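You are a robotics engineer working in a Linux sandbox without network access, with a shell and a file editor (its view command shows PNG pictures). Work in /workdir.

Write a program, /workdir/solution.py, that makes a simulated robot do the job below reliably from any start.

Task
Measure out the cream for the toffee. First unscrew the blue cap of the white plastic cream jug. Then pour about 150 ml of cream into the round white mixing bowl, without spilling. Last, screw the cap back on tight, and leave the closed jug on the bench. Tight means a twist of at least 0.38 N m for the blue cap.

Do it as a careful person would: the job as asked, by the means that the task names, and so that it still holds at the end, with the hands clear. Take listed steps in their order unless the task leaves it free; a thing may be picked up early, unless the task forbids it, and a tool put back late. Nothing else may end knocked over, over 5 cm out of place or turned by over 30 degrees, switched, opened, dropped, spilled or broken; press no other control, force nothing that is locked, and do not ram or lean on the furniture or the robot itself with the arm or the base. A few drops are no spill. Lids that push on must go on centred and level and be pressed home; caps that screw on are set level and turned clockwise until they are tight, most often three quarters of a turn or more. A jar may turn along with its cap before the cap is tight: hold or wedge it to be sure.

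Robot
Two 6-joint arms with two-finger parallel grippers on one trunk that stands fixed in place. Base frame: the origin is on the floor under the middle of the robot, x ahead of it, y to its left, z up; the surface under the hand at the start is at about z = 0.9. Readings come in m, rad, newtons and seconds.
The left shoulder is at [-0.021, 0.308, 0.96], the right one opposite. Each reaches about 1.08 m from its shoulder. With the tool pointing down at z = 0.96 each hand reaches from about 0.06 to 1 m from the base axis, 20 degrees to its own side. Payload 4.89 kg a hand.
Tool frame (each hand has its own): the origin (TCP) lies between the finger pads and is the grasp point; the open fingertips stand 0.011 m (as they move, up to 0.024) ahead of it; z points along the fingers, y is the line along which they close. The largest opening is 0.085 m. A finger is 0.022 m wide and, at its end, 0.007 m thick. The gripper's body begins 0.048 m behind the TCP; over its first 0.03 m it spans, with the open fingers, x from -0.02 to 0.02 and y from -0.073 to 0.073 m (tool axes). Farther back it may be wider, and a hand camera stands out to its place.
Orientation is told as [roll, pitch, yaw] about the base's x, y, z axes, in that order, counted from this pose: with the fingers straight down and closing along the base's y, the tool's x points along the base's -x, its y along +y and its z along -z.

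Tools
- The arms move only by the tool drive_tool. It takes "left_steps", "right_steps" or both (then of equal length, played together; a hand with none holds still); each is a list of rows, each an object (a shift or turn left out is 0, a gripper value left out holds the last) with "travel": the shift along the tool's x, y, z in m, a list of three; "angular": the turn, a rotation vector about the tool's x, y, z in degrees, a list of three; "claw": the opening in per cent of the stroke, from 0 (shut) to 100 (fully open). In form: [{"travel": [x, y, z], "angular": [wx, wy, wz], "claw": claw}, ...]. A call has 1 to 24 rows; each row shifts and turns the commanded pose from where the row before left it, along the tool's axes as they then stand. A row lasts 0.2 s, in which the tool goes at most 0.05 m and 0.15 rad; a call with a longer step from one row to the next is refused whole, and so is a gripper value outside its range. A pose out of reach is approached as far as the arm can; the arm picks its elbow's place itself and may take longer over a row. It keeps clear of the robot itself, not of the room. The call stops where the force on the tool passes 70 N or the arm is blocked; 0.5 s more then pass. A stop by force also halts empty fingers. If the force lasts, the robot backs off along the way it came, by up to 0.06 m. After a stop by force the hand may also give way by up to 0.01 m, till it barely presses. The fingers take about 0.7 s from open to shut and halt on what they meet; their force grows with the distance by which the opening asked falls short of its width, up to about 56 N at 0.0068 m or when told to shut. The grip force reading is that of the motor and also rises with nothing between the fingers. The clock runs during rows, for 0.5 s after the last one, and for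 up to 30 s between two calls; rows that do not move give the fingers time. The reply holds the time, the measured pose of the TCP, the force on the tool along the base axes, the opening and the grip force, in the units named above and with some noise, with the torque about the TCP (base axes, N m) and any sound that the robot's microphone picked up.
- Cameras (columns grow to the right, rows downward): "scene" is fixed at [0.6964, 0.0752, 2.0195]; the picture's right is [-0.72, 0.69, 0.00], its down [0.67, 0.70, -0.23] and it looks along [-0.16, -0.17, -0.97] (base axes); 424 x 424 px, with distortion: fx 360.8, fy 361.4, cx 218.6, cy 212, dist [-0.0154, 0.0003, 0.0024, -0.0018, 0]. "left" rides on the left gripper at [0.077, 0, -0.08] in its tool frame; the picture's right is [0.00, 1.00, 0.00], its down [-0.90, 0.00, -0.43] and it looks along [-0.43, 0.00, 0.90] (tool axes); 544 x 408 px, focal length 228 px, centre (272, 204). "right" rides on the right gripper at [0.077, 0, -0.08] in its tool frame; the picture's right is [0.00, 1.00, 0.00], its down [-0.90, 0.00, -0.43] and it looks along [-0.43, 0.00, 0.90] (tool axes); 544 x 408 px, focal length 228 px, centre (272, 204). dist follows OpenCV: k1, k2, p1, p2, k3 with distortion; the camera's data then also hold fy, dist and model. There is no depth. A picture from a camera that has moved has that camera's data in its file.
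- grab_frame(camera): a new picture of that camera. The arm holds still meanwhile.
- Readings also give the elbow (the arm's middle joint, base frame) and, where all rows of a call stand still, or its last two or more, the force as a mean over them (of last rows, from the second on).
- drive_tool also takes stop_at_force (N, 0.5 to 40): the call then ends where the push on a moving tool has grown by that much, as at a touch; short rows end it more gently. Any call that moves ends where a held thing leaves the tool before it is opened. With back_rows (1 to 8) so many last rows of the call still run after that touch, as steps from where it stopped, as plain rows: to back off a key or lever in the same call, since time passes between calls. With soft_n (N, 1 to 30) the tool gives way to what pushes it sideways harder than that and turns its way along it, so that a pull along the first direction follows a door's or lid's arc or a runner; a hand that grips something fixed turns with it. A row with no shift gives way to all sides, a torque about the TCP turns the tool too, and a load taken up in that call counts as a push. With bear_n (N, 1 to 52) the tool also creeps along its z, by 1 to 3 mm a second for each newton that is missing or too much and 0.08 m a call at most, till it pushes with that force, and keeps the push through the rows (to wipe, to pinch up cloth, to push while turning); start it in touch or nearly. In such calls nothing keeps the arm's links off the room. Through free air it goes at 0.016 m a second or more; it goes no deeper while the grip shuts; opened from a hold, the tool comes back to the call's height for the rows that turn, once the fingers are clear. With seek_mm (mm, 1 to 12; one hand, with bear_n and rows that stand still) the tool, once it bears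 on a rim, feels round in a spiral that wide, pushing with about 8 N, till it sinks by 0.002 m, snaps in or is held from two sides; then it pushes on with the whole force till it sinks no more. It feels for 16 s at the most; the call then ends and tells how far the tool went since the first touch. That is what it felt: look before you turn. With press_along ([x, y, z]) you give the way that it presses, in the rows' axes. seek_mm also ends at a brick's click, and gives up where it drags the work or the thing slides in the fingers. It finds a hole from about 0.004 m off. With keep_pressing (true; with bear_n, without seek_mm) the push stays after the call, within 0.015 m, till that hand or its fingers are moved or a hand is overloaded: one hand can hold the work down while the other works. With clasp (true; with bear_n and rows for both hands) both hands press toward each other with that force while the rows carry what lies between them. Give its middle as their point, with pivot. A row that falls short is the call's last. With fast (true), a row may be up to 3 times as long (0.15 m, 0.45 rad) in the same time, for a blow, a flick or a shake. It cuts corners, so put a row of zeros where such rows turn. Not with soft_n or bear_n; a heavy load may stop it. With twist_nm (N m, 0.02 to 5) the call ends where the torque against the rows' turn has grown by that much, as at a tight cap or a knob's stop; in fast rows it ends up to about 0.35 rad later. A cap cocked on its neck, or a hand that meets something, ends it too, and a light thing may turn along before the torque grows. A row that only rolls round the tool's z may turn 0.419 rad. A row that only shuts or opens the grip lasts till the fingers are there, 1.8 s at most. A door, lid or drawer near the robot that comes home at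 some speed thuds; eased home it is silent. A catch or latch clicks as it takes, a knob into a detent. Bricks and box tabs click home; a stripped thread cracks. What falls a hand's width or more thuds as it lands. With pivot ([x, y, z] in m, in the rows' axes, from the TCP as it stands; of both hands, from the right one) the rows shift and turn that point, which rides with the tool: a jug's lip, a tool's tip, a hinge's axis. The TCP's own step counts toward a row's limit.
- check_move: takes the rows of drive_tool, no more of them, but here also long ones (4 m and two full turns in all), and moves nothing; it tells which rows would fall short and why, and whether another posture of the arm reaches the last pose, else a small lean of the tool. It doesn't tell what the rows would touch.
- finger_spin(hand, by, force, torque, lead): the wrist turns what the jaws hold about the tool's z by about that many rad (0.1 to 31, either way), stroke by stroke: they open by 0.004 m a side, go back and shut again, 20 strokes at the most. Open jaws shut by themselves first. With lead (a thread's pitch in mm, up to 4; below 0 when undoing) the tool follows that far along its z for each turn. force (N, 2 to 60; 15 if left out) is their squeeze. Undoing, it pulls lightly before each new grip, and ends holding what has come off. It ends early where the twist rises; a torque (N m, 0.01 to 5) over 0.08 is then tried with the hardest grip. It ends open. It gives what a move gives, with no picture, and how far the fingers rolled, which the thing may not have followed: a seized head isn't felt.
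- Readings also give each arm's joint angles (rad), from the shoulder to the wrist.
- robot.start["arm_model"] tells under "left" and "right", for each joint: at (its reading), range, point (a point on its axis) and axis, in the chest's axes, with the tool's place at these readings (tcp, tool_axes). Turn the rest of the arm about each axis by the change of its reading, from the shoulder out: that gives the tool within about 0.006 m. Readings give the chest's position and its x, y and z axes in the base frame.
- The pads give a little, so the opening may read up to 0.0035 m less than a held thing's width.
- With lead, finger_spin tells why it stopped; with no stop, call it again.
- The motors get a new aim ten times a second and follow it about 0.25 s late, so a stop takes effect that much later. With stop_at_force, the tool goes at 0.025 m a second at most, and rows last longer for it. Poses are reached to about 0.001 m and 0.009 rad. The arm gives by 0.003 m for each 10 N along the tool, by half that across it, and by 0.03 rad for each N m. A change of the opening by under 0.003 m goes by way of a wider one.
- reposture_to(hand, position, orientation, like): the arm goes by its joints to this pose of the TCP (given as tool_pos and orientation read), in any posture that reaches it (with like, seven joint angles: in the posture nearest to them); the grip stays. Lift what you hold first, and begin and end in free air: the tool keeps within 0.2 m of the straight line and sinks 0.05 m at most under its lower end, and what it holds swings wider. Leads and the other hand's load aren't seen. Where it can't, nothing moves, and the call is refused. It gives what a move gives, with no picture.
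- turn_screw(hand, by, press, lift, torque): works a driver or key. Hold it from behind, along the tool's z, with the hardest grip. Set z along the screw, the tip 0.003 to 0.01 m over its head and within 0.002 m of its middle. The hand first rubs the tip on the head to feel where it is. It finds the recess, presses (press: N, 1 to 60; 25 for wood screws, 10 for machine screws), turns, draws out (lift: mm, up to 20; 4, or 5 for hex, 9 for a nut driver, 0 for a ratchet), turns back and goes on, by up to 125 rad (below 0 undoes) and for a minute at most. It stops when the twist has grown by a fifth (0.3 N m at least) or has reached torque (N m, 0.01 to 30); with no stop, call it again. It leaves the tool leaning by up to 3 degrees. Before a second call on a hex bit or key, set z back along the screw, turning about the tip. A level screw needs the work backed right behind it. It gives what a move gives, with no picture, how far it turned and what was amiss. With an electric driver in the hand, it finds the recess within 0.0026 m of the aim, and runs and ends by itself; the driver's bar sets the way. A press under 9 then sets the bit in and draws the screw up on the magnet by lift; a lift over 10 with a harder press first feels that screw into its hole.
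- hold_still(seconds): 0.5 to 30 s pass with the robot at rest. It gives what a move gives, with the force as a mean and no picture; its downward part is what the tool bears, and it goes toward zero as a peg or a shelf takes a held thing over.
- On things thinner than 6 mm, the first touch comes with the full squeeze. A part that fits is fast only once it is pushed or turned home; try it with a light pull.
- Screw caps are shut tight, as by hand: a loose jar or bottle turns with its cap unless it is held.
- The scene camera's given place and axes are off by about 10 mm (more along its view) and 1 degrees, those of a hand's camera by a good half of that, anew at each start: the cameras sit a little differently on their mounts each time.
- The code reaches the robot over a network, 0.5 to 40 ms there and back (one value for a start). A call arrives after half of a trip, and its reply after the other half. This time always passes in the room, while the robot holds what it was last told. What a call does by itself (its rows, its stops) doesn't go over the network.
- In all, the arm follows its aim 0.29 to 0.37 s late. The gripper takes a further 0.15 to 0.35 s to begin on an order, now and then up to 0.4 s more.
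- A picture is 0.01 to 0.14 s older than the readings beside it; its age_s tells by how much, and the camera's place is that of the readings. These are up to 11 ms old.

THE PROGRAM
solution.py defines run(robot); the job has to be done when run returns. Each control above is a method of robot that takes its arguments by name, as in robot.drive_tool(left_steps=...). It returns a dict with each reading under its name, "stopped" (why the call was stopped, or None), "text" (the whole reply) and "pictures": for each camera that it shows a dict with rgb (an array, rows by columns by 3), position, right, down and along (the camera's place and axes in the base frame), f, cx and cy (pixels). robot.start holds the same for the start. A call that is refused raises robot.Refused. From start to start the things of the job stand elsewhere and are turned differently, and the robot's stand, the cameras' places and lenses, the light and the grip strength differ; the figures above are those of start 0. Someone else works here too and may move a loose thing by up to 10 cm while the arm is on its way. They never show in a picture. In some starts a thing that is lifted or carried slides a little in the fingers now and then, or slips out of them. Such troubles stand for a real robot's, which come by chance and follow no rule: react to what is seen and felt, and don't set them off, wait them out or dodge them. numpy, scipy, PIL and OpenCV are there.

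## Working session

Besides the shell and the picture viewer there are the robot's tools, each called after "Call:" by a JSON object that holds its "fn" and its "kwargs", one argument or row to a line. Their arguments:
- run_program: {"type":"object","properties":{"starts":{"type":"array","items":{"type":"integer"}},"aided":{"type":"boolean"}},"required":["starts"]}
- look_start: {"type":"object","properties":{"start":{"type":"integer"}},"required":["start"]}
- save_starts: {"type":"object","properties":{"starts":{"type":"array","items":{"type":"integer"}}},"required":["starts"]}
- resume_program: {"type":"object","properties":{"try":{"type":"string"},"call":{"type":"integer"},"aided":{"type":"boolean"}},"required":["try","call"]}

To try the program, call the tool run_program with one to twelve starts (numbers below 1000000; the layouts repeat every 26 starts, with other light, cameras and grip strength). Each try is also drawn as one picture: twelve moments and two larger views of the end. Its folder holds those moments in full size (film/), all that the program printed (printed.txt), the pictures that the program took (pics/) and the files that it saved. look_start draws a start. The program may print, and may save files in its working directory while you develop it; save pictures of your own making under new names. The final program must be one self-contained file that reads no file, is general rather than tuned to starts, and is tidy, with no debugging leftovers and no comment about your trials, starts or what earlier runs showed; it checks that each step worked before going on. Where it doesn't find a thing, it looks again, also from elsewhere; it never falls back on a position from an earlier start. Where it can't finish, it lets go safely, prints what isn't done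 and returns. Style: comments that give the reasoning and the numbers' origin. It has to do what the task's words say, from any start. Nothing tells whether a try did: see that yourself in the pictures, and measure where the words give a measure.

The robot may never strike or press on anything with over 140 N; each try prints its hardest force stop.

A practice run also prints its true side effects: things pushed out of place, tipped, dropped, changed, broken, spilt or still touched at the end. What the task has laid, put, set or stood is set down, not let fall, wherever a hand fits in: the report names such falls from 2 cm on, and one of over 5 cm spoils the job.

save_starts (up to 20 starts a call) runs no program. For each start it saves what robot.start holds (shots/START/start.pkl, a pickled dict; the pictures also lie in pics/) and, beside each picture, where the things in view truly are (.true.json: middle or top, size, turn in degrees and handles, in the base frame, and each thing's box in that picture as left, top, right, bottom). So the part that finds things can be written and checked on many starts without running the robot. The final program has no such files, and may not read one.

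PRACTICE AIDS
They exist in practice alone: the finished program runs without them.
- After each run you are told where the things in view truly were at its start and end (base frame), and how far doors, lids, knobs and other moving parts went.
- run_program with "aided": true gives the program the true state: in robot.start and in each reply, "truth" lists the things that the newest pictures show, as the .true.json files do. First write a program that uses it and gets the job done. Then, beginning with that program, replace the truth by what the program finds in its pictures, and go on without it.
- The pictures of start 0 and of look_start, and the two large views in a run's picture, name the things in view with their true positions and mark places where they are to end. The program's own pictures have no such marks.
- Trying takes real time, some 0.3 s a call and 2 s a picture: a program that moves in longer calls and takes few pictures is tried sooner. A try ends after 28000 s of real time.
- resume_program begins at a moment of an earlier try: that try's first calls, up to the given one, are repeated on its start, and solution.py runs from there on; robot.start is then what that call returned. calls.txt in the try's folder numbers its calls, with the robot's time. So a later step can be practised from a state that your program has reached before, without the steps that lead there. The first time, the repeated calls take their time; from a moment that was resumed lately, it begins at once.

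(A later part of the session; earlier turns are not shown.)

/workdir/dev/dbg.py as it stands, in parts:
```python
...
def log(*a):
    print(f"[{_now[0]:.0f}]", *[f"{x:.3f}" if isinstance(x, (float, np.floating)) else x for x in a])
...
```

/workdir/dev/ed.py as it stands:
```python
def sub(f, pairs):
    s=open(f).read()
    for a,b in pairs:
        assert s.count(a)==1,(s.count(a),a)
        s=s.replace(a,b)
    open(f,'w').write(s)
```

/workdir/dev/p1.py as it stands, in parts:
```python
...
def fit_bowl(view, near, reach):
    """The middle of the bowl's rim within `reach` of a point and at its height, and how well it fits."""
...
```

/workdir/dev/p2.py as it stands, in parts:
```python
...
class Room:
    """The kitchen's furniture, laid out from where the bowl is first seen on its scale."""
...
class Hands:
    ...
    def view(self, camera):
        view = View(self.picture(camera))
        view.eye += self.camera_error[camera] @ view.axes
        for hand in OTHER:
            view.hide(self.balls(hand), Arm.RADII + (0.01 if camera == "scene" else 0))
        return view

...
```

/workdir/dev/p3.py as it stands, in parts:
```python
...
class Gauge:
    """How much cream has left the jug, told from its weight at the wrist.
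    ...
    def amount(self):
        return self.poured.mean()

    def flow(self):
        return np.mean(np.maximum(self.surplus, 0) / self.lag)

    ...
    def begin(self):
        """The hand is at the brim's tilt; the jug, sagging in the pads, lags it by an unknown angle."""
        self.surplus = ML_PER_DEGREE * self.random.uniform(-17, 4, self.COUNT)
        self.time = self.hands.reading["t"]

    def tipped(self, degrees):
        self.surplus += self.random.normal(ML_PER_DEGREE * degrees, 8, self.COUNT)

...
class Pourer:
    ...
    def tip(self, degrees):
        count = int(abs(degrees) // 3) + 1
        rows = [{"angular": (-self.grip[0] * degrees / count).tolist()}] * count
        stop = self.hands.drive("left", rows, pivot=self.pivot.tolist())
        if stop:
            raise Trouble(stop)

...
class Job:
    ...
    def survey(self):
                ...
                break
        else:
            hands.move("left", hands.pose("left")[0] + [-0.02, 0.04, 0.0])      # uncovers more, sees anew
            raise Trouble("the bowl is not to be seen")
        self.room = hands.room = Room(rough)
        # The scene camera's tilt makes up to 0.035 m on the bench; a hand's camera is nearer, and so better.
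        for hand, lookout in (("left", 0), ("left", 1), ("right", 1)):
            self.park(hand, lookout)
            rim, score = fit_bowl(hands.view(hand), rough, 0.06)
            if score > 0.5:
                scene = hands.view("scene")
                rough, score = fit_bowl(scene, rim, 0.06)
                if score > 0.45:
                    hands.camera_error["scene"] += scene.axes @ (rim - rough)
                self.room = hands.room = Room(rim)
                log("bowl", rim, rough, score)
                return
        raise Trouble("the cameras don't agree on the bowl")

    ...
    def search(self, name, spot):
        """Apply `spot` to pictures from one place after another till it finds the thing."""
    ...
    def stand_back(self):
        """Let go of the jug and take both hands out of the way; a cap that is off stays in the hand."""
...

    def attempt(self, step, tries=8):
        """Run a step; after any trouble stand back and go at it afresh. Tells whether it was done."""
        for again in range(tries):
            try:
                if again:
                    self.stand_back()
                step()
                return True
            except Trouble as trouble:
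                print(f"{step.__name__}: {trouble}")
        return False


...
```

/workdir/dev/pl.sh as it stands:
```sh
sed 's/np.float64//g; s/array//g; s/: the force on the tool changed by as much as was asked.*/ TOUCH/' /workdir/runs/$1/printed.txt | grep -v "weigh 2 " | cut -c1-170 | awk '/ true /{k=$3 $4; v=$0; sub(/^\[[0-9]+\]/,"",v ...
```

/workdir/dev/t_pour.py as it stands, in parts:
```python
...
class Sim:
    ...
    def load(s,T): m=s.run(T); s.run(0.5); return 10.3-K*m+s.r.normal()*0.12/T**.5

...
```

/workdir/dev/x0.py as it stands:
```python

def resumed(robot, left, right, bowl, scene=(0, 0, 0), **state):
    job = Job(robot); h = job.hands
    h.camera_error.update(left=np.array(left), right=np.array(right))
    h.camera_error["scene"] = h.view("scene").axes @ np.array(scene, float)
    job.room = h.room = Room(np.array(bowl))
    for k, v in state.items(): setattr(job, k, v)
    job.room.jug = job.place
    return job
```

Call:
{"fn": "resume_program", "kwargs": {
  "try": "027_start23",
  "call": 293,
  "aided": true
}}

```text
start 23: the program ran to its end; ended at 951 s after 25 calls; force stops 0; side effects: none; picture: runs/028_start23/film.png
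truly, at the start (base frame, m): cream jug middle [0.566, -0.24, 1.024], turned 163.0 degrees; white mixing bowl middle [0.642, 0.172, 1.042], turned 180.0 degrees; blue cap middle [0.576, -0.243, 1.144], turned 163.0 degrees; pin magnet middle [0.762, 0.102, 1.316], turned 0.0 degrees; bench scale tare key middle [0.5, 0.101, 0.939], slid to -0.0 (shut 0.0, open 0.002); bench scale power key middle [0.5, 0.241, 0.939], slid to -0.0 (shut 0.0, open 0.002); round cake tin middle [0.435, -0.612, 1.183], turned -140.0 degrees
truly, at the end (base frame, m): cream jug middle [0.521, -0.126, 1.024], turned -24.0 degrees; white mixing bowl middle [0.642, 0.172, 1.042], turned 180.0 degrees; blue cap middle [0.511, -0.122, 1.144], turned -13.0 degrees; pin magnet middle [0.762, 0.102, 1.316], turned 0.0 degrees; hob power key middle [0.487, 0.387, 0.964], slid to -0.0 (shut 0.0, open 0.002); butter piece middle [0.619, 0.451, 1.059], turned -168.0 degrees; bench scale power key middle [0.5, 0.241, 0.939], slid to -0.0 (shut 0.0, open 0.002); hob plus key middle [0.487, 0.435, 0.964], slid to -0.0 (shut 0.0, open 0.002); butter piece middle [0.68, 0.445, 1.063], turned -162.0 degrees; hob minus key middle [0.487, 0.473, 0.964], slid to -0.0 (shut 0.0, open 0.002); bench scale tare key middle [0.5, 0.101, 0.939], slid to -0.0 (shut 0.0, open 0.002); butter piece middle [0.61, 0.538, 1.066], turned -180.0 degrees; round cake tin middle [0.435, -0.612, 1.183], turned -140.0 degrees; bench scale middle [0.603, 0.172, 0.939], turned -90.0 degrees; butter piece middle [0.672, 0.503, 1.058], turned -166.0 degrees
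truly, parts that move: bench scale tare key slides from 0 (shut) to 2 (open) mm: -0 at the start, -0 to -0 on the way, -0 at the end; bench scale power key slides from 0 (shut) to 2 (open) mm: -0 at the start, -0 to -0 on the way, -0 at the end; hob power key slides from 0 (shut) to 2 (open) mm: -0 at the start, -0 to -0 on the way, -0 at the end; hob plus key slides from 0 (shut) to 2 (open) mm: -0 at the start, -0 to -0 on the way, -0 at the end; hob minus key slides from 0 (shut) to 2 (open) mm: -0 at the start, -0 to -0 on the way, -0 at the end
[0]     true cream jug [0.523, -0.126, 1.024] -24.000 0
[0]     true blue cap [0.498, -0.111, 1.238] 167.000 1
[0]     true cream jug [0.523, -0.126, 1.024] -24.000 0
[0]     true blue cap [0.498, -0.111, 1.238] 167.000 1
[0] check_jug [ 0.512 -0.122  0.9  ] [ 0.5125 -0.122   0.9   ] -24.000 0.648 was [ 0.512 -0.122  0.9  ] -23.000
[0]     true cream jug [0.523, -0.126, 1.024] -24.000 0
[0]     true blue cap [0.498, -0.111, 1.238] 167.000 1
[0] measure_cap [ 0.4972 -0.1116  1.2364] [-0.0058  0.0009  0.    ] 0.009
[893]   STOP drive_tool stopped in row 17 (right hand): the force on the tool changed by as much as was asked; the commanded pose now  
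[893] touch [ 0.0007 -0.0003 -0.0019]
[902]     true cream jug [0.522, -0.126, 1.024] -24.000 0
[902]     true blue cap [0.513, -0.121, 1.147] -103.000 0
[902] spot_cap [(array([ 0.5121, -0.1208,  1.1443]), np.float64(0.021))]
[902] check_jug [ 0.5121 -0.1208  1.1443] [ 0.5111 -0.1233  0.9   ] -22.000 0.607 was [ 0.5125 -0.122   0.9   ] -24.000
[902]     true cream jug [0.522, -0.126, 1.024] -24.000 0
[902]     true blue cap [0.513, -0.121, 1.147] -103.000 0
[902] measure_cap [ 0.5119 -0.1218  1.1464] [0. 0. 0.] 0.018
[902] HIGH 3.370
[935]   STOP finger_spin the twist at the wrist rose to the torque asked for 4.346
[940]     true cream jug [0.522, -0.126, 1.024] -24.000 0
[940]     true blue cap [0.512, -0.121, 1.144] -13.000 0
[940] spot_cap [(array([ 0.5108, -0.1217,  1.1439]), np.float64(0.017))]
[940] check_jug [ 0.5108 -0.1217  1.1439] [ 0.5108 -0.1222  0.9   ] -23.000 0.640 was [ 0.5121 -0.1208  0.9   ] -22.000
[940]     true cream jug [0.522, -0.126, 1.024] -24.000 0
[940]     true blue cap [0.512, -0.121, 1.144] -13.000 0
[940] measure_cap [ 0.5109 -0.1214  1.1429] [0. 0. 0.] 0.017
[940] HIGH -0.056
[951] END real 82.903 cpu 3.705
```

```bash
cd /workdir/dev; python3 - <<'E'
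from ed import sub
sub('p3.py',[
('''            rim, score = fit_bowl(hands.view(hand), rough, 0.06)
            if score > 0.5:
                scene = hands.view("scene")
                rough, score = fit_bowl(scene, rim, 0.06)
                if score > 0.45:
                    hands.camera_error["scene"] += scene.axes @ (rim - rough)
                self.room = hands.room = Room(rim)
                log("bowl", rim, rough, score)
                return
''','''            rim, score = fit_bowl(hands.view(hand), rough, 0.135)
            if score > 0.5:
                self.room = hands.room = Room(rim)
                scene = hands.view("scene")
                again, score = fit_bowl(scene, rim, 0.06)
                if score > 0.45:
                    hands.camera_error["scene"] += scene.axes @ (rim - again)
                    if camera == "scene":       # if the bowl was pushed meanwhile, the furniture was not
                        self.room.origin -= again - rough
                log("bowl", rim, rough, again, score, self.room.origin)
                return
'''),
('def attempt(self, step, tries=8):','def attempt(self, step, tries=12):'),
])
E
sh pl.sh 027_start4 | grep -v "weigh\| true " | head -22; awk '$2>85 && $2<102' ../runs/027_start4/calls.txt
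```

```text
[0] mount left [ 0.0033  0.0003 -0.0012] 0.553
[0] mount right [-0.0009  0.0003  0.    ] 0.516
[6] bowl [0.633 0.171 1.107] [0.647 0.162 1.107] 0.909
[6] spot_cap [(([ 0.6075, -0.2256,  1.144 ]), (0.018))]
[6] spot_jug [ 0.6085 -0.2296  0.9   ] 1.222 0.734 [0.7345]
[6] plan right 0.211 0.046 [255.  20. -95.]
[6] plan left 0.726 0.096 [240.  20. -95.]
[10] spot_cap [(([ 0.6204, -0.2291,  1.144 ]), (0.013))]
[10] check_jug [ 0.6204 -0.2291  1.144 ] [ 0.6224 -0.2321  0.9   ] 67.000 0.793 was [ 0.6085 -0.2296  0.9   ] 70.000
[31] set_down 10.308 [ 0.7238 -0.9409  0.    ]
[34]   STOP drive_tool stopped in row 10 (right hand) TOUCH
[46] spot_cap [(([ 0.5155, -0.1272,  1.1438]), (0.015))]
[46] check_jug [ 0.5155 -0.1272  1.1438] [ 0.517  -0.1247  0.9   ] -28.000 0.684 was [ 0.5134 -0.1301  0.9   ] -27.735
[51] spot_cap [(([ 0.5155, -0.1272,  1.1438]), (0.017))]
[51] check_jug [ 0.5155 -0.1272  1.1438] [ 0.516  -0.1252  0.9   ] -27.000 0.693 was [ 0.5155 -0.1272  0.9   ] -28.000
[59] spot_cap [(([ 0.5164, -0.1263,  1.1439]), (0.017))]
[59] check_jug [ 0.5164 -0.1263  1.1439] [ 0.5169 -0.1248  0.9   ] -26.000 0.582 was [ 0.5155 -0.1272  0.9   ] -27.000
[59] measure_cap [ 0.5166 -0.126   1.1433] [0. 0. 0.] 0.016
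[86]   STOP finger_spin it has come off its thread and is still held -4.887
[96] check_bowl scene [0.633 0.171 1.107] 0.910
[120] pour plan 0.003 [0.6151 0.0726 1.1788]
[130] check_bowl scene [0.633 0.171 1.107] 0.870
39 86.3 s finger_spin
40 90.6 s drive_tool
41 92.1 s drive_tool
42 96.0 s drive_tool
43 96.0 s grab_frame
44 98.0 s drive_tool
45 99.0 s hold_still
```

```bash
cd /workdir/dev; cat > x3.py <<'E'

def _run(robot):
    job = resumed(robot, [0.0033, 0.0003, -0.0012], [-0.0009, 0.0003, 0], [0.633, 0.171, 1.107], scene=[-0.014, 0.009, 0], place=np.array([0.5164, -0.1263, 0.9]), yaw=np.radians(-26), screwed=False, capped=False, tight_z=1.1433)
    real = job.check_bowl
    def fake():
        job.room.bowl = job.room.bowl + [-0.035, -0.03, 0]
        job.check_bowl = real
    job.check_bowl = fake
    global log
    _log = log
    log = lambda *a: None if a[0] in ("    true", "spot_cap") or a[:2] == ("weigh", 2) else _log(*a)
    job.attempt(job.pour, 2)
    job.attempt(job.screw_on, 2)
    job.stand_back()
E
cat p1.py p2.py p3.py dbg.py x0.py x3.py > ../solution.py
```

```text
(no output)
```

Call:
{"fn": "resume_program", "kwargs": {
  "try": "027_start4",
  "call": 42
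}}

```text
start 4: the program ran to its end; ended at 313 s after 83 calls; force stops 0; side effects: none; picture: runs/029_start4/film.png
truly, at the start (base frame, m): cream jug middle [0.625, -0.219, 1.024], turned 67.0 degrees; white mixing bowl middle [0.642, 0.172, 1.042], turned 180.0 degrees; blue cap middle [0.621, -0.229, 1.144], turned 67.0 degrees; pin magnet middle [0.762, 0.102, 1.316], turned 0.0 degrees; bench scale tare key middle [0.5, 0.101, 0.939], slid to -0.0 (shut 0.0, open 0.002); bench scale power key middle [0.5, 0.241, 0.939], slid to -0.0 (shut 0.0, open 0.002); round cake tin middle [0.434, -0.612, 1.183], turned -140.0 degrees
truly, at the end (base frame, m): cream jug middle [0.523, -0.129, 1.024], turned -29.0 degrees; white mixing bowl middle [0.642, 0.172, 1.042], turned 180.0 degrees; blue cap middle [0.514, -0.123, 1.144], turned -129.0 degrees; pin magnet middle [0.762, 0.102, 1.316], turned 0.0 degrees; hob power key middle [0.487, 0.387, 0.964], slid to -0.0 (shut 0.0, open 0.002); bench scale power key middle [0.5, 0.241, 0.939], slid to -0.0 (shut 0.0, open 0.002); butter piece middle [0.619, 0.451, 1.059], turned -168.0 degrees; hob plus key middle [0.487, 0.435, 0.964], slid to -0.0 (shut 0.0, open 0.002); bench scale tare key middle [0.5, 0.101, 0.939], slid to -0.0 (shut 0.0, open 0.002); hob minus key middle [0.487, 0.473, 0.964], slid to -0.0 (shut 0.0, open 0.002); butter piece middle [0.68, 0.445, 1.063], turned -162.0 degrees; round cake tin middle [0.434, -0.612, 1.183], turned -140.0 degrees; butter piece middle [0.61, 0.538, 1.066], turned 180.0 degrees; bench scale middle [0.603, 0.172, 0.939], turned -90.0 degrees; butter piece middle [0.672, 0.503, 1.058], turned -166.0 degrees
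truly, parts that move: bench scale tare key slides from 0 (shut) to 2 (open) mm: -0 at the start, -0 to -0 on the way, -0 at the end; bench scale power key slides from 0 (shut) to 2 (open) mm: -0 at the start, -0 to -0 on the way, -0 at the end; hob power key slides from 0 (shut) to 2 (open) mm: -0 at the start, -0 to -0 on the way, -0 at the end; hob plus key slides from 0 (shut) to 2 (open) mm: -0 at the start, -0 to -0 on the way, -0 at the end; hob minus key slides from 0 (shut) to 2 (open) mm: -0 at the start, -0 to -0 on the way, -0 at the end
[120] pour plan 0.003 [0.5802 0.0426 1.1786]
[129] check_bowl scene [0.631 0.166 1.107] 0.856
[129] pour plan 0.003 [0.6132 0.0676 1.1786]
[207] weigh 15 163.773 est 162.635 3.386 surplus [-199.6986 -183.7149] lag 5.560 10.357
[224] set_down 8.850 [-1.3488  1.4836  0.    ]
[229]   STOP drive_tool stopped in row 13 (left hand): the force on the tool changed by as much as was asked; the commanded pose now l 
[235] check_jug [ 0.5164 -0.1263  0.9   ] [ 0.5169 -0.1218  0.9   ] -26.000 0.669 was [ 0.5164 -0.1263  0.9   ] -26.000
[238] check_jug [ 0.5169 -0.1218  0.9   ] [ 0.5174 -0.1218  0.9   ] -28.000 0.668 was [ 0.5169 -0.1218  0.9   ] -26.000
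[246] check_jug [ 0.5174 -0.1218  0.9   ] [ 0.5179 -0.1208  0.9   ] -26.000 0.579 was [ 0.5174 -0.1218  0.9   ] -28.000
[246] measure_cap [ 0.5175 -0.1261  1.2206] [-0.014  -0.0116  0.    ] 0.009
[252]   STOP drive_tool stopped in row 11 (right hand): the force on the tool changed by as much as was asked; the commanded pose now  
[252] touch [ 0.0011 -0.0002  0.0071]
[260]   STOP drive_tool stopped in row 3 (right hand): it sank and bears again, or is held from two sides; the commanded pose is now t 
[260] seek [-0.0024 -0.005  -0.0007]
[263] check_jug [ 0.5166 -0.1226  1.1442] [ 0.5176 -0.1201  0.9   ] -29.000 0.543 was [ 0.5179 -0.1208  0.9   ] -26.000
[263] measure_cap [ 0.5163 -0.1236  1.1463] [0. 0. 0.] 0.015
[263] HIGH 2.974
[297]   STOP finger_spin the twist at the wrist rose to the torque asked for 4.294
[302] check_jug [ 0.5149 -0.1222  1.1439] [ 0.5159 -0.1202  0.9   ] -28.000 0.549 was [ 0.5166 -0.1226  0.9   ] -29.000
[302] measure_cap [ 0.515  -0.1218  1.1431] [0. 0. 0.] 0.016
[302] HIGH -0.229
[313] END real 1248.656 cpu 5.183
```

```bash
cd /workdir/dev; cat t_pour3.py; nproc; for r in ../runs/02[5-7]_*; do echo $r $(grep "weigh 15" $r/printed.txt | awk '{print $4, $6, "lag", $(NF-1), $NF, "|"}'); done
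```

```text
import sys; sys.path.insert(0,'/workdir/dev')
import numpy as np
src=open('dev/t_pour.py').read().split('def pf')[0]; exec(src)
exec(open('dev/p1.py').read()+open('dev/p2.py').read()+open('dev/p3.py').read())
def log(*a): pass
class H:
    def __init__(s,S): s.S=S; s.reading={'t':0}
    def bears(s,h): return True
    def load(s,h,T): w=s.S.load(T); s.reading['t']=s.S.t; return w
def policy(T1=2,T2=2,sw=40,extra=10,cap=55,ok=6,W=20,W2=15,stopm=1):
    def f(S):
        h=H(S); g=Gauge(h,W); S.t=0; h.reading['t']=0; S.a=-1; g.begin()
        for _ in range(4):
            for _ in range(50):
                T=T1 if 150-g.amount()>sw or np.percentile(g.surplus,75)<-50 else T2
                g.weigh(T); missing=150-g.amount()
                if missing<stopm+(0.7+T/2)*g.flow(): break
                d=min((min(missing+extra,cap)-np.percentile(g.surplus,75))/53,1)
                if not -0.5<d<0.15: S.tip(d); g.tipped(d)
            S.tip(-4); g.tipped(-4); g.weigh(W2)
            if g.amount()>150-ok: break
    return f
Gauge.COUNT=3000
for kw in (dict(ok=8),dict(ok=8,stopm=3),dict(ok=8,stopm=5),dict(ok=8,stopm=4,cap=40,extra=6)):
    print(kw)
    for kind in ('nom','wide','pow','slide'):
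        r=np.random.default_rng(1); o=[]
        for i in range(120):
            S=Sim(r,kind); policy(**kw)(S); o.append((S.m,S.t))
        o=np.array(o); print('  ',kind,'mean %.1f sd %.1f'%(o[:,0].mean(),o[:,0].std()),np.percentile(o[:,0],[0,2,98,100]).round(),'t %.0f'%o[:,1].mean(),flush=True)
2
../runs/025_start2003 159.808 157.808 lag 8.571 10.368 |
../runs/025_start2004 159.654 158.886 lag 6.753 10.296 |
../runs/025_start2020 162.147 159.605 lag 5.353 10.371 |
../runs/026_start2005 147.457 147.719 lag 8.944 10.327 |
../runs/026_start2008 162.419 158.590 lag 10.517 10.333 |
../runs/026_start2010 148.090 147.813 lag 9.245 10.363 |
../runs/026_start2015 147.111 146.994 lag 8.347 10.363 |
../runs/026_start2017 152.356 149.726 lag 5.719 10.325 |
../runs/026_start2021 157.257 155.978 lag 7.170 10.353 |
../runs/026_start2026 150.375 149.316 lag 6.714 10.335 |
../runs/026_start2027 156.497 154.461 lag 8.543 10.335 |
../runs/027_start12 158.697 156.669 lag 7.196 10.347 |
../runs/027_start16 138.691 140.249 lag 6.366 10.341 | 139.600 141.347 lag 6.073 10.339 | 155.053 153.927 lag 6.512 10.341 |
../runs/027_start20 141.682 143.871 lag 10.670 10.320 |
../runs/027_start23 146.867 147.434 lag 5.624 10.321 |
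../runs/027_start4 144.437 146.244 lag 6.108 10.317 |
../runs/027_start9 160.158 161.636 lag 5.061 10.341 |
```

```bash
cd /workdir; sed -n 1,40p dev/t_pour.py | cut -c1-220; cat > dev/t_pour4.py <<'E'
import sys; sys.path.insert(0,'/workdir/dev')
import numpy as np
src=open('dev/t_pour.py').read().split('def pf')[0]; exec(src)
exec(open('dev/p1.py').read()+open('dev/p2.py').read()+open('dev/p3.py').read())
def log(*a): pass
class H:
    def __init__(s,S): s.S=S; s.reading={'t':0}
    def weigh(s,h,T): w=s.S.load(T); s.reading['t']=s.S.t; return w
def policy(T1=2,T2=2,sw=40,extra=8,gain=1,cap=45,ok=8,W=20,W2=15,stopm=4,first=150):
    def f(S):
        h=H(S); g=Gauge(h,W); S.t=0; h.reading['t']=0; S.a=-1; g.begin()
        for k in range(4):
            goal=first if k==0 else 150
            for _ in range(70):
                T=T1 if goal-g.amount()>sw or np.percentile(g.surplus,75)<-50 else T2
                g.weigh(T); missing=goal-g.amount()
                if missing<stopm+(0.7+T/2)*g.flow(): break
                d=min((min(gain*missing+extra,cap)-np.percentile(g.surplus,75))/53,1)
                if not -0.5<d<0.15: S.tip(d); g.tipped(d)
            S.tip(-4); g.tipped(-4); g.weigh(W2)
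            if g.amount()>150-ok: break
    return f
Gauge.COUNT=2000
for kw in eval(sys.argv[1]):
    print(kw)
    for kind in ('nom','wide','pow'):
        r=np.random.default_rng(1); o=[]
        for i in range(200):
            S=Sim(r,kind); policy(**kw)(S); o.append((S.m,S.t))
        o=np.array(o); print('  ',kind,'mean %.1f sd %.1f'%(o[:,0].mean(),o[:,0].std()),np.percentile(o[:,0],[0,2,98,100]).round(),'t %.0f'%o[:,1].mean(),'>10: %.3f >15: %.3f'%((abs(o[:,0]-150)>10).mean(),(abs(o[:,0]-150)>15).mean()),flush=True)
E
OMP_NUM_THREADS=1 python3 dev/t_pour4.py "[{},dict(W=30,W2=30),dict(W=30,W2=30,stopm=7)]" > /tmp/a.txt & OMP_NUM_THREADS=1 python3 dev/t_pour4.py "[dict(W=30,W2=30,cap=25,stopm=3),dict(W=30,W2=30,T2=4,gain=0.5,sw=50,stopm=3),dict(W=30,W2=30,first=135,ok=6)]" > /tmp/b.txt; wait; cat /tmp/a.txt /tmp/b.txt
```

```text
import numpy as np
K=0.00981
class Sim:
    def __init__(s,r,kind):
        s.r=r; s.t=0; s.m=0; s.a=-50; s.slope=r.uniform(45,60); s.on=r.normal(5.5,1.5) if kind!='wide' else r.uniform(-3,13)
        s.p=1 if kind!='pow' else r.uniform(1,2); s.tau=r.uniform(7,12) if kind!='wide' else r.uniform(4,16); s.slide=r.uniform(10,60) if kind=='slide' else 1e9
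    def run(s,T):
        ms=[]
        for _ in range(int(round(T/0.1))):
            if s.t>s.slide: s.on+=s.r.choice([-1,1])*s.r.uniform(1,4); s.slide=1e9
            e=max(0,(s.a-s.on)*s.slope-s.m); s.m+=0.1*55*(e/55)**s.p/s.tau; s.t+=0.1; ms.append(s.m)
        return np.mean(ms)
    def tip(s,d): s.run(0.4); s.a+=d+s.r.normal(0,0.08); s.run(0.5)
    def load(s,T): m=s.run(T); s.run(0.5); return 10.3-K*m+s.r.normal()*0.12/T**.5

def pf(S,W=20,W2=15,extra=8,cap=50,jump=0.01,step=0.8,T=2,q=75,aim=147,a0=-3,ok=145):
    r=np.random.default_rng(0); N=6000
    full=S.load(W)+0.12/W**.5*r.normal(size=N); S.t=0; S.a=a0
    P=np.stack([full,np.zeros(N),53*r.uniform(-18,3,N),np.exp(r.uniform(np.log(4),np.log(16),N))]); last=[S.t]
    def weigh(T):
        w=S.load(T); dt=S.t-last[0]; last[0]=S.t
        P[2]+=r.normal(size=N)*np.where(r.random(N)<jump,150,3); P[3]*=np.exp(0.03*r.normal(size=N))
        out=lambda t:np.maximum(P[2],0)*(1-np.exp(-t/P[3]))
        mis=(P[0]-K*(P[1]+out(dt-T/2-0.5))-w)/(0.12/T**.5); o=out(dt); P[1]+=o; P[2]-=o
        l=np.exp(-0.5*(mis**2-(mis**2).min())); P[:]=P[:,np.searchsorted(np.cumsum(l/l.sum()),(np.arange(N)+0.5)/N)]
    def tip(d): S.tip(d); P[2]+=53*d+8*r.normal(size=N)
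    for k in range(3):
        for _ in range(80):
            weigh(T); m=P[1].mean(); flow=(np.maximum(P[2],0)/P[3]).mean()
            if m+(0.5+T*0.6)*flow>(aim if k==0 else 150): break
            d=(min(cap,150-m+extra)-np.percentile(P[2],q))/53
            if d>0.15 or d<-0.5: tip(min(d,step))
        tip(-4); weigh(W2)
        if P[1].mean()>ok: break
        tip(min(3.5,-np.percentile(P[2],q)/53))
for kw in (dict(aim=149,ok=144,step=1,cap=60,a0=-1),dict(aim=149,ok=143,step=1,cap=60,a0=-1,T=1.5,extra=12,W2=12),dict(aim=149,ok=143,step=1.2,cap=80,a0=-1,T=1.5,extra=12,W2=12),dict(aim=149,ok=143,step=1,cap=60,a0=-1,T=
    print(kw)
    for kind in ('nom','wide','pow','slide'):
        r=np.random.default_rng(1); o=[]
        for i in range(150):
{}
   nom mean 148.5 sd 5.5 [137. 140. 161. 166.] t 88 >10: 0.075 >15: 0.005
   wide mean 149.2 sd 5.6 [138. 139. 162. 172.] t 86 >10: 0.090 >15: 0.005
   pow mean 149.1 sd 5.8 [136. 140. 162. 170.] t 89 >10: 0.085 >15: 0.010
{'W': 30, 'W2': 30}
   nom mean 149.0 sd 5.0 [135. 139. 159. 164.] t 107 >10: 0.045 >15: 0.000
   wide mean 149.2 sd 5.1 [138. 140. 161. 169.] t 106 >10: 0.045 >15: 0.005
   pow mean 148.9 sd 5.6 [138. 140. 161. 163.] t 107 >10: 0.075 >15: 0.000
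{'W': 30, 'W2': 30, 'stopm': 7}
   nom mean 147.6 sd 5.0 [135. 139. 160. 167.] t 112 >10: 0.075 >15: 0.010
   wide mean 147.8 sd 6.0 [135. 138. 160. 176.] t 116 >10: 0.070 >15: 0.010
   pow mean 147.4 sd 4.9 [137. 139. 158. 160.] t 121 >10: 0.040 >15: 0.000
{'W': 30, 'W2': 30, 'cap': 25, 'stopm': 3}
   nom mean 149.5 sd 5.2 [137. 140. 161. 164.] t 137 >10: 0.050 >15: 0.000
   wide mean 148.4 sd 5.6 [137. 139. 162. 165.] t 131 >10: 0.075 >15: 0.000
   pow mean 149.4 sd 4.9 [136. 141. 159. 165.] t 133 >10: 0.035 >15: 0.000
{'W': 30, 'W2': 30, 'T2': 4, 'gain': 0.5, 'sw': 50, 'stopm': 3}
   nom mean 148.6 sd 4.9 [136. 140. 160. 165.] t 124 >10: 0.050 >15: 0.000
   wide mean 149.1 sd 5.1 [136. 140. 159. 171.] t 118 >10: 0.025 >15: 0.005
   pow mean 149.5 sd 5.0 [138. 141. 160. 162.] t 121 >10: 0.040 >15: 0.000
{'W': 30, 'W2': 30, 'first': 135, 'ok': 6}
   nom mean 150.3 sd 5.3 [138. 140. 161. 165.] t 168 >10: 0.060 >15: 0.000
   wide mean 150.2 sd 5.1 [139. 141. 162. 168.] t 169 >10: 0.055 >15: 0.010
   pow mean 150.5 sd 5.2 [141. 142. 162. 170.] t 169 >10: 0.040 >15: 0.005
```

```bash
cd /workdir; for r in 027_start9 026_start2008; do grep "weigh" runs/$r/printed.txt | cut -c1-90 | tail -14; done; grep -c . runs/029_start4/trace.txt; python3 - <<'E'
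import re
for l in open('runs/029_start4/trace.txt'):
    t=float(l.split()[0])
    if 158<t<208:
        m=re.search(r"\('l', (.*?)\) ",l)
        print(l.split("('l'")[0][:32], m.group(1))
E
```

```text
[197] weigh 2 73.232 est 76.048 6.363 surplus [14.8077 33.5923] lag 8.563 10.338
[200] weigh 2 83.412 est 87.334 6.535 surplus [13.7167 32.6941] lag 8.697 10.338
[204] weigh 2 110.971 est 106.318 6.755 surplus [17.6369 38.3306] lag 8.587 10.339
[206] weigh 2 112.002 est 113.860 6.269 surplus [11.6824 30.7866] lag 8.682 10.339
[210] weigh 2 121.182 est 124.779 6.301 surplus [13.3072 32.6324] lag 8.789 10.339
[212] weigh 2 117.119 est 125.852 6.070 surplus [ 6.455  22.2073] lag 8.530 10.339
[216] weigh 2 133.415 est 134.631 6.220 surplus [ 9.168  25.1032] lag 8.665 10.339
[218] weigh 2 116.137 est 130.080 6.149 surplus [ 1.5342 11.3714] lag 7.608 10.339
[221] weigh 2 129.380 est 135.424 6.610 surplus [ 6.1199 17.3371] lag 7.455 10.339
[224] weigh 2 120.239 est 130.997 6.443 surplus [-1.1518  7.1176] lag 7.178 10.340
[227] weigh 2 114.062 est 125.266 6.755 surplus [-66.564    4.8595] lag 8.131 10.339
[231] weigh 2 183.558 est 183.219 14.915 surplus [18.8518 75.1433] lag 5.238 10.341
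[247] weigh 15 160.158 est 161.636 3.250 surplus [-198.3079 -182.4566] lag 5.061 10.341
Poured 162 ml of cream, by weight.
[162] weigh 2 48.993 est 48.888 7.067 surplus [11.5876 31.8444] lag 8.112 10.331
[166] weigh 2 80.733 est 72.166 7.001 surplus [18.2082 40.5459] lag 8.427 10.332
[168] weigh 2 65.360 est 74.580 6.232 surplus [ 9.3436 27.5689] lag 8.134 10.331
[172] weigh 2 101.125 est 94.922 6.341 surplus [17.761  38.4166] lag 8.471 10.332
[174] weigh 2 111.373 est 106.797 6.239 surplus [14.074  33.9446] lag 8.688 10.333
[178] weigh 2 110.310 est 116.126 6.249 surplus [12.5117 30.988 ] lag 8.661 10.332
[181] weigh 2 116.397 est 123.426 6.463 surplus [11.0069 27.7965] lag 8.504 10.332
[184] weigh 2 120.484 est 125.761 6.211 surplus [ 6.0609 18.8875] lag 8.257 10.332
[187] weigh 2 123.589 est 130.866 6.410 surplus [ 7.5524 19.9877] lag 7.988 10.332
[190] weigh 2 142.897 est 138.665 6.075 surplus [ 6.7119 18.5572] lag 8.384 10.332
[192] weigh 2 145.931 est 143.786 5.718 surplus [ 5.1838 15.9991] lag 8.605 10.332
[195] weigh 2 145.925 est 146.504 5.463 surplus [ 3.4463 12.4562] lag 8.641 10.332
[211] weigh 15 162.419 est 158.590 3.678 surplus [-203.7231 -185.5979] lag 10.517 10.333
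Poured 159 ml of cream, by weight.
73
159.1 hold_still {'seconds': 2}  [0.6129, 0.0679, 1.1989], [-1.555, -0.101, 1.035], [0.11, -0.22, -10.48], [0.97, -0.16, -0.01], 0.0578
160.0 drive_tool {'left_steps':  [0.6134, 0.0677, 1.2007], [-1.56, -0.082, 1.035], [0.9, 0.4, -11.0], [0.98, -0.12, -0.03], 0.0578
162.5 hold_still {'seconds': 2}  [0.6134, 0.0677, 1.2007], [-1.56, -0.082, 1.035], [0.1, -0.02, -10.45], [0.94, -0.2, 0.01], 0.0578
163.5 drive_tool {'left_steps':  [0.6128, 0.0672, 1.2024], [-1.565, -0.073, 1.037], [-0.5, 0.2, -9.3], [0.96, -0.14, 0.03], 0.0578
166.0 hold_still {'seconds': 2}  [0.6136, 0.0674, 1.2018], [-1.564, -0.07, 1.035], [0.13, -0.07, -10.29], [0.92, -0.17, 0.02], 0.0578
166.9 drive_tool {'left_steps':  [0.6128, 0.0672, 1.2039], [-1.571, -0.047, 1.037], [-0.1, 1.2, -10.1], [0.89, -0.17, 0.02], 0.0578
169.4 hold_still {'seconds': 2}  [0.6128, 0.0672, 1.204], [-1.571, -0.047, 1.037], [-0.02, 0.05, -9.82], [0.93, -0.18, 0.01], 0.0578
171.9 hold_still {'seconds': 2}  [0.6128, 0.0672, 1.204], [-1.571, -0.047, 1.037], [-0.02, -0.16, -9.51], [0.89, -0.15, -0.02], 0.0578
174.4 hold_still {'seconds': 2}  [0.6128, 0.0672, 1.204], [-1.571, -0.047, 1.037], [-0.08, 0.11, -9.59], [0.86, -0.17, -0.01], 0.0578
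175.3 drive_tool {'left_steps':  [0.6128, 0.0673, 1.204], [-1.571, -0.047, 1.037], [0.1, 0.2, -9.5], [0.87, -0.18, -0.01], 0.0578
177.8 hold_still {'seconds': 2}  [0.6128, 0.0673, 1.2041], [-1.571, -0.045, 1.037], [-0.03, 0.02, -9.34], [0.84, -0.13, 0.05], 0.0578
178.7 drive_tool {'left_steps':  [0.6141, 0.0665, 1.2041], [-1.571, -0.04, 1.046], [-0.2, 0.5, -9.3], [0.87, -0.15, -0.03], 0.0578
181.2 hold_still {'seconds': 2}  [0.6141, 0.0666, 1.2042], [-1.571, -0.04, 1.046], [0.13, -0.07, -9.21], [0.85, -0.17, -0.01], 0.0578
182.0 drive_tool {'left_steps':  [0.6141, 0.0666, 1.2042], [-1.571, -0.04, 1.046], [-0.5, -0.6, -9.8], [0.85, -0.14, 0.0], 0.0578
184.5 hold_still {'seconds': 2}  [0.6141, 0.0666, 1.2042], [-1.571, -0.04, 1.046], [0.04, 0.03, -9.11], [0.84, -0.14, 0.01], 0.0578
187.0 hold_still {'seconds': 2}  [0.6141, 0.0665, 1.2042], [-1.571, -0.04, 1.046], [-0.14, -0.01, -9.14], [0.81, -0.15, 0.0], 0.0578
187.9 drive_tool {'left_steps':  [0.6142, 0.0675, 1.2052], [-1.578, -0.026, 1.046], [0.3, 0.7, -9.1], [0.79, -0.14, 0.01], 0.0578
190.4 hold_still {'seconds': 2}  [0.6141, 0.0675, 1.2053], [-1.578, -0.026, 1.046], [-0.05, 0.05, -8.69], [0.8, -0.18, 0.03], 0.0578
191.5 drive_tool {'left_steps':  [0.613, 0.0671, 1.2011], [-1.553, -0.094, 1.042], [-0.4, -0.1, -9.2], [0.86, -0.14, 0.03], 0.0578
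207.0 hold_still {'seconds': 15} [0.6132, 0.0671, 1.2013], [-1.555, -0.096, 1.044], [-0.12, -0.03, -8.75], [0.85, -0.15, 0.0], 0.0578
```

```bash
cd /workdir; cat > dev/t13.py <<'E'
import re,sys,glob,ast,numpy as np,pickle
from scipy.spatial.transform import Rotation
from scipy.optimize import least_squares
np.set_printoptions(precision=2,suppress=True,linewidth=200)
D={}
for d in sorted(glob.glob('/workdir/runs/02[5679]_*')):
    tr=[]
    for l in open(d+'/trace.txt'):
        r=ast.literal_eval('('+re.search(r"\('l', (.*?)\) ",l).group(1)+')')
        m=re.search(r"hold_still \{'seconds': ([\d.]+)",l)
        tr.append((float(l.split()[0]),float(m.group(1)) if m else 0,Rotation.from_euler('xyz',r[1]).as_matrix(),-r[2][2],r[3]))
    i0=[i for i,x in enumerate(tr) if x[1]==20][0]; i1=[i for i,x in enumerate(tr) if x[1]==2][0]; i2=[i for i,x in enumerate(tr) if x[1]==15][-1]
    il=[i for i,x in enumerate(tr[:i1]) if x[1]==0.5][-1]
    ax=tr[il][2].T@[0,0,1]; full=tr[i0][3]
    S=[(x[0],x[1],np.degrees(np.arccos((x[2]@ax)[2])),x[3]) for x in tr[i1-1:i2+1]]
    D[d.split('/')[-1]]=(full,S)
pickle.dump(D,open('/tmp/pours.pkl','wb'))
def sim(S,on,tau,slope,p=1):
    m=0;out=[]
    for a,b in zip(S,S[1:]):
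        n=max(1,int(round((b[0]-a[0])/0.1))); ms=[]
        for k in range(n):
            ang=a[2]+(b[2]-a[2])*min(1,max(0,(k-2)/4))
            e=max(0,(ang-on)*slope-m); m+=0.1*40*(e/40)**p/tau; ms.append(m)
        if b[1]: out.append((np.mean(ms[-int(b[1]*10):]),b[1],b[3]))
    return np.array(out)
for k,(full,S) in D.items():
    res=[]
    for p in (1,1.5):
        def f(v):
            o=sim(S,*v[:3],p); return np.append((v[3]-0.00981*o[:,0]-o[:,2])*np.sqrt(o[:,1])/0.12,(v[3]-full)*20**.5/0.12)
        top=max(s[2] for s in S)
        r=min([least_squares(f,[top-a,8,53,full],x_scale=[1,3,10,.1],bounds=([0,.5,20,9],[120,40,90,11])) for a in (3.3,4.5)],key=lambda r:r.cost)
        res.append(f"p={p} {r.x} chi {np.sqrt(np.mean(r.fun**2)):.2f} m {sim(S,*r.x[:3],p)[-1,0]:.0f}")
    print(k,len(r.fun),*res)
S=D['027_start9'][1]; print(np.array([s[2] for s in S if s[1]]))
E
python3 dev/t13.py
```

```text
025_start2003 21 p=1 [85.05  6.2  84.38 10.37] chi 1.34 m 158 p=1.5 [84.95  8.98 86.13 10.37] chi 1.34 m 158
025_start2004 21 p=1 [87.19  2.51 75.02 10.3 ] chi 0.96 m 159 p=1.5 [87.12  2.58 74.73 10.3 ] chi 0.97 m 159
025_start2020 18 p=1 [86.85  1.25 89.65 10.37] chi 1.14 m 161 p=1.5 [86.8   1.29 90.   10.37] chi 1.14 m 161
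026_start2005 25 p=1 [84.74 12.72 81.85 10.33] chi 1.05 m 147 p=1.5 [84.56 21.14 82.31 10.33] chi 1.05 m 147
026_start2008 24 p=1 [86.82 15.12 73.38 10.33] chi 1.08 m 159 p=1.5 [86.82 23.07 78.56 10.33] chi 1.07 m 159
026_start2010 29 p=1 [83.24 14.21 53.11 10.37] chi 0.97 m 149 p=1.5 [82.81 27.56 52.39 10.37] chi 0.98 m 150
026_start2015 23 p=1 [86.75  8.08 61.98 10.36] chi 0.90 m 147 p=1.5 [86.69 10.46 64.24 10.36] chi 0.90 m 147
026_start2017 22 p=1 [89.03  4.98 64.01 10.32] chi 1.08 m 151 p=1.5 [88.89  6.67 63.34 10.32] chi 1.08 m 151
026_start2021 26 p=1 [85.44  5.66 52.6  10.36] chi 1.27 m 154 p=1.5 [85.35  6.52 53.62 10.36] chi 1.26 m 154
026_start2026 20 p=1 [87.83  5.28 75.64 10.33] chi 1.18 m 151 p=1.5 [87.7   7.62 76.4  10.33] chi 1.17 m 151
026_start2027 24 p=1 [87.17  4.49 90.   10.33] chi 1.04 m 155 p=1.5 [87.09  5.49 90.   10.33] chi 1.05 m 154
027_start12 21 p=1 [85.36  5.35 49.34 10.35] chi 0.93 m 159 p=1.5 [85.16  7.96 49.97 10.35] chi 0.93 m 159
027_start16 34 p=1 [85.84  5.02 58.9  10.34] chi 1.03 m 151 p=1.5 [86.11  5.01 67.49 10.34] chi 1.03 m 151
027_start20 22 p=1 [84.83  8.29 62.9  10.33] chi 1.16 m 146 p=1.5 [84.67 13.75 64.78 10.33] chi 1.16 m 146
027_start23 27 p=1 [86.18  2.18 54.9  10.33] chi 0.91 m 149 p=1.5 [86.15  1.9  55.56 10.33] chi 0.91 m 149
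027_start4 21 p=1 [85.16  5.12 51.44 10.33] chi 1.51 m 151 p=1.5 [84.87  8.2  50.86 10.33] chi 1.55 m 150
027_start9 30 p=1 [84.56  8.82 44.96 10.34] chi 1.39 m 161 p=1.5 [84.3  13.34 45.26 10.34] chi 1.40 m 161
029_start4 19 p=1 [85.8   3.1  65.06 10.35] chi 0.86 m 165 p=1.5 [85.68  4.62 66.28 10.35] chi 0.85 m 165
[77.87 77.87 77.87 78.8  79.28 80.17 81.17 82.18 83.07 84.12 85.48 86.39 86.39 86.39 86.39 86.39 86.89 86.89 87.38 87.38 87.38 87.38 87.38 87.38 87.94 87.94 88.63 88.63 85.12]
```

```bash
cd /workdir; cat > dev/t14.py <<'E'
import pickle,numpy as np,itertools
D=pickle.load(open('/tmp/pours.pkl','rb')); K=0.00981; N=20000
def pf(full,S,slope=(53,53),lag=(4,16),tn=8,wn=3,noise=0.12,jump=0.01):
    r=np.random.default_rng(0); F=r.normal(full,noise/20**.5,N); L=np.exp(r.uniform(*np.log(lag),N)); SL=r.uniform(*slope,N)
    P=np.zeros(N); E=SL*r.uniform(-17,4,N); t=S[0][0]; a=S[0][2]; ll=0; pred=[]
    for x in S[1:]:
        if not x[1]: E+=r.normal(0,tn,N); continue
        E+=SL*(x[2]-a); a=x[2]; dt=x[0]-t; t=x[0]
        E+=r.normal(0,np.where(r.random(N)<jump,150,wn))
        mid,gone=(np.maximum(E,0)*(1-np.exp(-u/L)) for u in (dt-x[1]/2,dt))
        mis=(F-K*(P+mid)-x[3])**2*x[1]/noise**2; w=np.exp(-mis/2)/noise; ll+=np.log(w.mean())
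        if x[1]==15: pred.append(((F-K*(P+mid)).mean()-x[3])/K)
        k=np.searchsorted(np.cumsum(w)/w.sum(),(np.arange(N)+.5)/N).clip(0,N-1)
        F,L,SL,P,E=F[k],L[k]*r.lognormal(0,.03,N),SL[k]*r.lognormal(0,.01,N),(P+gone)[k],(E-gone)[k]
    return ll,pred[0]
for kw in ({},dict(tn=3),dict(tn=15),dict(wn=1),dict(wn=6),dict(slope=(63,63)),dict(slope=(72,72)),dict(lag=(2,10)),dict(lag=(3,12)),dict(noise=.13),dict(jump=.003),dict(slope=(63,63),lag=(3,12),tn=3),dict(slope=(63,63),lag=(3,12),tn=0,wn=4),dict(slope=(63,63),lag=(5,8),tn=0,wn=4)):
    o=np.array([pf(*v,**kw) for v in D.values()]); print(kw,'ll %.1f'%o[:,0].sum(),'final surprise %.1f +- %.1f'%(o[:,1].mean(),o[:,1].std()))
E
python3 dev/t14.py
```

```text
{} ll 436.3 final surprise 2.3 +- 9.2
{'tn': 3} ll 426.1 final surprise 2.8 +- 10.7
{'tn': 15} ll 443.0 final surprise -0.3 +- 10.8
{'wn': 1} ll 436.8 final surprise 2.0 +- 10.2
{'wn': 6} ll 441.8 final surprise 0.9 +- 10.5
{'slope': (63, 63)} ll 450.6 final surprise 0.1 +- 10.5
{'slope': (72, 72)} ll 452.0 final surprise -1.5 +- 10.8
{'lag': (2, 10)} ll 438.0 final surprise 1.9 +- 11.3
{'lag': (3, 12)} ll 440.8 final surprise 1.8 +- 10.7
{'noise': 0.13} ll 447.5 final surprise 2.5 +- 9.2
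{'jump': 0.003} ll 437.8 final surprise 2.7 +- 8.8
{'slope': (63, 63), 'lag': (3, 12), 'tn': 3} ll 444.0 final surprise 0.5 +- 11.9
{'slope': (63, 63), 'lag': (3, 12), 'tn': 0, 'wn': 4} ll 444.4 final surprise 0.4 +- 12.4
{'slope': (63, 63), 'lag': (5, 8), 'tn': 0, 'wn': 4} ll 445.4 final surprise 0.8 +- 11.2
```

```bash
cd /workdir; cat > dev/t_pour5.py <<'E'
import sys; sys.path.insert(0,'/workdir/dev')
import numpy as np
exec(open('dev/p1.py').read()+open('dev/p2.py').read()+open('dev/p3.py').read())
def log(*a): pass
K=0.00981
class Sim:
    def __init__(s,r):
        s.r=r; s.t=0; s.m=0; s.a=s.c=-50; s.slope=r.uniform(52,78); s.on=r.normal(6,1.5); s.p=r.uniform(1,1.5); s.tau=np.exp(r.uniform(np.log(3.5),np.log(11)))
    def run(s,T):
        ms=[]
        for _ in range(int(round(T/0.1))):
            e=max(0,(s.a-s.on)*s.slope-s.m); s.m+=0.1*40*(e/40)**s.p/s.tau; s.t+=0.1; ms.append(s.m)
        return np.mean(ms)
    def tip(s,d):
        s.run(0.4); s.c+=d; a=s.a
        if abs(s.c-s.a)>0.45: s.a=s.c+s.r.normal(0,0.15); s.on+=s.r.normal(0,0.12)
        s.run(0.5); return s.a-a+s.r.normal(0,0.04)
    def load(s,T): s.run(0.5); m=s.run(T); return 10.3-K*m+s.r.normal()*0.13/T**.5
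class H:
    def __init__(s,S): s.S=S; s.reading={'t':0}
    def weigh(s,h,T): w=s.S.load(T); s.reading['t']=s.S.t; return w
def policy(meas=False,slope=53,noise=.12,extra=8,gain=1,cap=45,ok=8,W=20,W2=15,stopm=4,first=150,short=False,minstep=0.15):
    global ML_PER_DEGREE
    ML_PER_DEGREE=slope; Gauge.NOISE=noise
    def f(S):
        h=H(S); g=Gauge(h,W); S.t=0; h.reading['t']=0; S.a=S.c=-1; g.begin()
        def tip(d):
            e=S.tip(d)
            if not meas: g.tipped(d)
            elif abs(e)>0.15: g.tipped(e)
        for k in range(4):
            goal=first if k==0 else 150
            for _ in range(70):
                T=float(np.clip((goal-g.amount()-stopm)/(g.flow()+.01)-1.7,0.5,2)) if short else 2
                g.weigh(T); missing=goal-g.amount()
                if missing<stopm+(1.2 if short else 1.7)*g.flow(): break
                d=min((min(gain*missing+extra,cap)-np.percentile(g.surplus,75))/slope,1)
                if not -0.5<d<minstep: tip(d)
            tip(-4); g.weigh(W2)
            if g.amount()>150-ok: break
    return f
Gauge.COUNT=1500
for kw in eval(sys.argv[1]):
    r=np.random.default_rng(1); o=[]
    for i in range(600):
        S=Sim(r); policy(**kw)(S); o.append((S.m,S.t))
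    o=np.array(o); print(kw,'\n    mean %.1f sd %.1f'%(o[:,0].mean(),o[:,0].std()),np.percentile(o[:,0],[0,2,98,100]).round(),'t %.0f'%o[:,1].mean(),'>10: %.3f >15: %.3f'%((abs(o[:,0]-150)>10).mean(),(abs(o[:,0]-150)>15).mean()),flush=True)
E
M="meas=True,slope=63,noise=.13"
OMP_NUM_THREADS=1 python3 dev/t_pour5.py "[{},dict(slope=63,noise=.13),dict($M),dict($M,short=True)]" > /tmp/a.txt & OMP_NUM_THREADS=1 python3 dev/t_pour5.py "[dict($M,short=True,W=30,W2=25),dict($M,short=True,W=30,W2=25,cap=30),dict($M,short=True,W=30,W2=25,cap=30,extra=3,stopm=3),dict(slope=63,noise=.13,W=30,W2=25,cap=30)]" > /tmp/b.txt; wait; cat /tmp/a.txt /tmp/b.txt
```

```text
{} 
    mean 152.6 sd 8.8 [136. 138. 174. 183.] t 88 >10: 0.212 >15: 0.092
{'slope': 63, 'noise': 0.13} 
    mean 151.6 sd 8.0 [134. 138. 170. 177.] t 90 >10: 0.197 >15: 0.070
{'meas': True, 'slope': 63, 'noise': 0.13} 
    mean 151.4 sd 8.1 [135. 139. 171. 183.] t 89 >10: 0.188 >15: 0.060
{'meas': True, 'slope': 63, 'noise': 0.13, 'short': True} 
    mean 149.0 sd 6.5 [132. 139. 164. 177.] t 91 >10: 0.115 >15: 0.023
{'meas': True, 'slope': 63, 'noise': 0.13, 'short': True, 'W': 30, 'W2': 25} 
    mean 149.3 sd 6.0 [136. 139. 162. 172.] t 102 >10: 0.082 >15: 0.012
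{'meas': True, 'slope': 63, 'noise': 0.13, 'short': True, 'W': 30, 'W2': 25, 'cap': 30} 
    mean 150.0 sd 6.4 [135. 139. 165. 177.] t 113 >10: 0.105 >15: 0.022
{'meas': True, 'slope': 63, 'noise': 0.13, 'short': True, 'W': 30, 'W2': 25, 'cap': 30, 'extra': 3, 'stopm': 3} 
    mean 149.1 sd 5.9 [136. 139. 164. 175.] t 117 >10: 0.088 >15: 0.015
{'slope': 63, 'noise': 0.13, 'W': 30, 'W2': 25, 'cap': 30} 
    mean 152.2 sd 8.1 [137. 140. 172. 226.] t 115 >10: 0.168 >15: 0.060
```

```bash
cd /workdir; python3 - <<'E'
s=open('dev/t_pour5.py').read()
s=s.replace("short=False,minstep=0.15)","short=False,minstep=0.15,lead=1.2,Tmax=2,dead=False,ahead=1.7)")
s=s.replace("-1.7,0.5,2))","-ahead,0.5,Tmax))").replace("(1.2 if short else 1.7)","(lead if short else 1.7)")
s=s.replace("if not -0.5<d<minstep: tip(d)","if not -0.5<d<minstep: tip(np.copysign(max(abs(d),0.55),d) if dead else d)")
open('dev/t_pour5.py','w').write(s)
E
M="meas=True,slope=63,noise=.13,short=True,W=30,W2=25"
OMP_NUM_THREADS=1 python3 dev/t_pour5.py "[dict($M,extra=3,stopm=3),dict($M,extra=0,stopm=3,gain=.7),dict($M,ahead=3),dict($M,ahead=3,extra=3,stopm=3),dict($M,ahead=3,extra=3,stopm=2,ok=9)]" > /tmp/a.txt & OMP_NUM_THREADS=1 python3 dev/t_pour5.py "[dict($M,dead=True),dict($M,dead=True,ahead=3,stopm=2,extra=12),dict($M,ahead=3,extra=15,stopm=2),dict($M,ahead=3,Tmax=3,stopm=2),dict($M,ahead=3,stopm=2,ok=10,lead=1.5)]" > /tmp/b.txt; wait; cat /tmp/a.txt /tmp/b.txt | sed "s/'meas': True, 'slope': 63, 'noise': 0.13, 'short': True, 'W': 30, 'W2': 25, //"
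```

```text
{'extra': 3, 'stopm': 3} 
    mean 149.5 sd 6.0 [135. 139. 163. 174.] t 106 >10: 0.085 >15: 0.012
{'extra': 0, 'stopm': 3, 'gain': 0.7} 
    mean 149.5 sd 6.1 [132. 140. 165. 179.] t 118 >10: 0.085 >15: 0.022
{'ahead': 3} 
    mean 148.7 sd 6.3 [134. 138. 163. 179.] t 106 >10: 0.107 >15: 0.015
{'ahead': 3, 'extra': 3, 'stopm': 3} 
    mean 149.5 sd 7.0 [137. 140. 164. 239.] t 106 >10: 0.075 >15: 0.017
{'ahead': 3, 'extra': 3, 'stopm': 2, 'ok': 9} 
    mean 149.4 sd 6.4 [135. 139. 166. 176.] t 100 >10: 0.108 >15: 0.025
{'dead': True} 
    mean 149.3 sd 6.8 [134. 139. 165. 184.] t 97 >10: 0.095 >15: 0.022
{'dead': True, 'ahead': 3, 'stopm': 2, 'extra': 12} 
    mean 151.2 sd 7.8 [136. 139. 171. 192.] t 95 >10: 0.148 >15: 0.050
{'ahead': 3, 'extra': 15, 'stopm': 2} 
    mean 151.2 sd 6.8 [135. 140. 167. 175.] t 98 >10: 0.120 >15: 0.037
{'ahead': 3, 'Tmax': 3, 'stopm': 2} 
    mean 150.4 sd 6.6 [137. 140. 167. 189.] t 108 >10: 0.108 >15: 0.035
{'ahead': 3, 'stopm': 2, 'ok': 10, 'lead': 1.5} 
    mean 148.6 sd 6.4 [134. 138. 163. 176.] t 96 >10: 0.105 >15: 0.025
```

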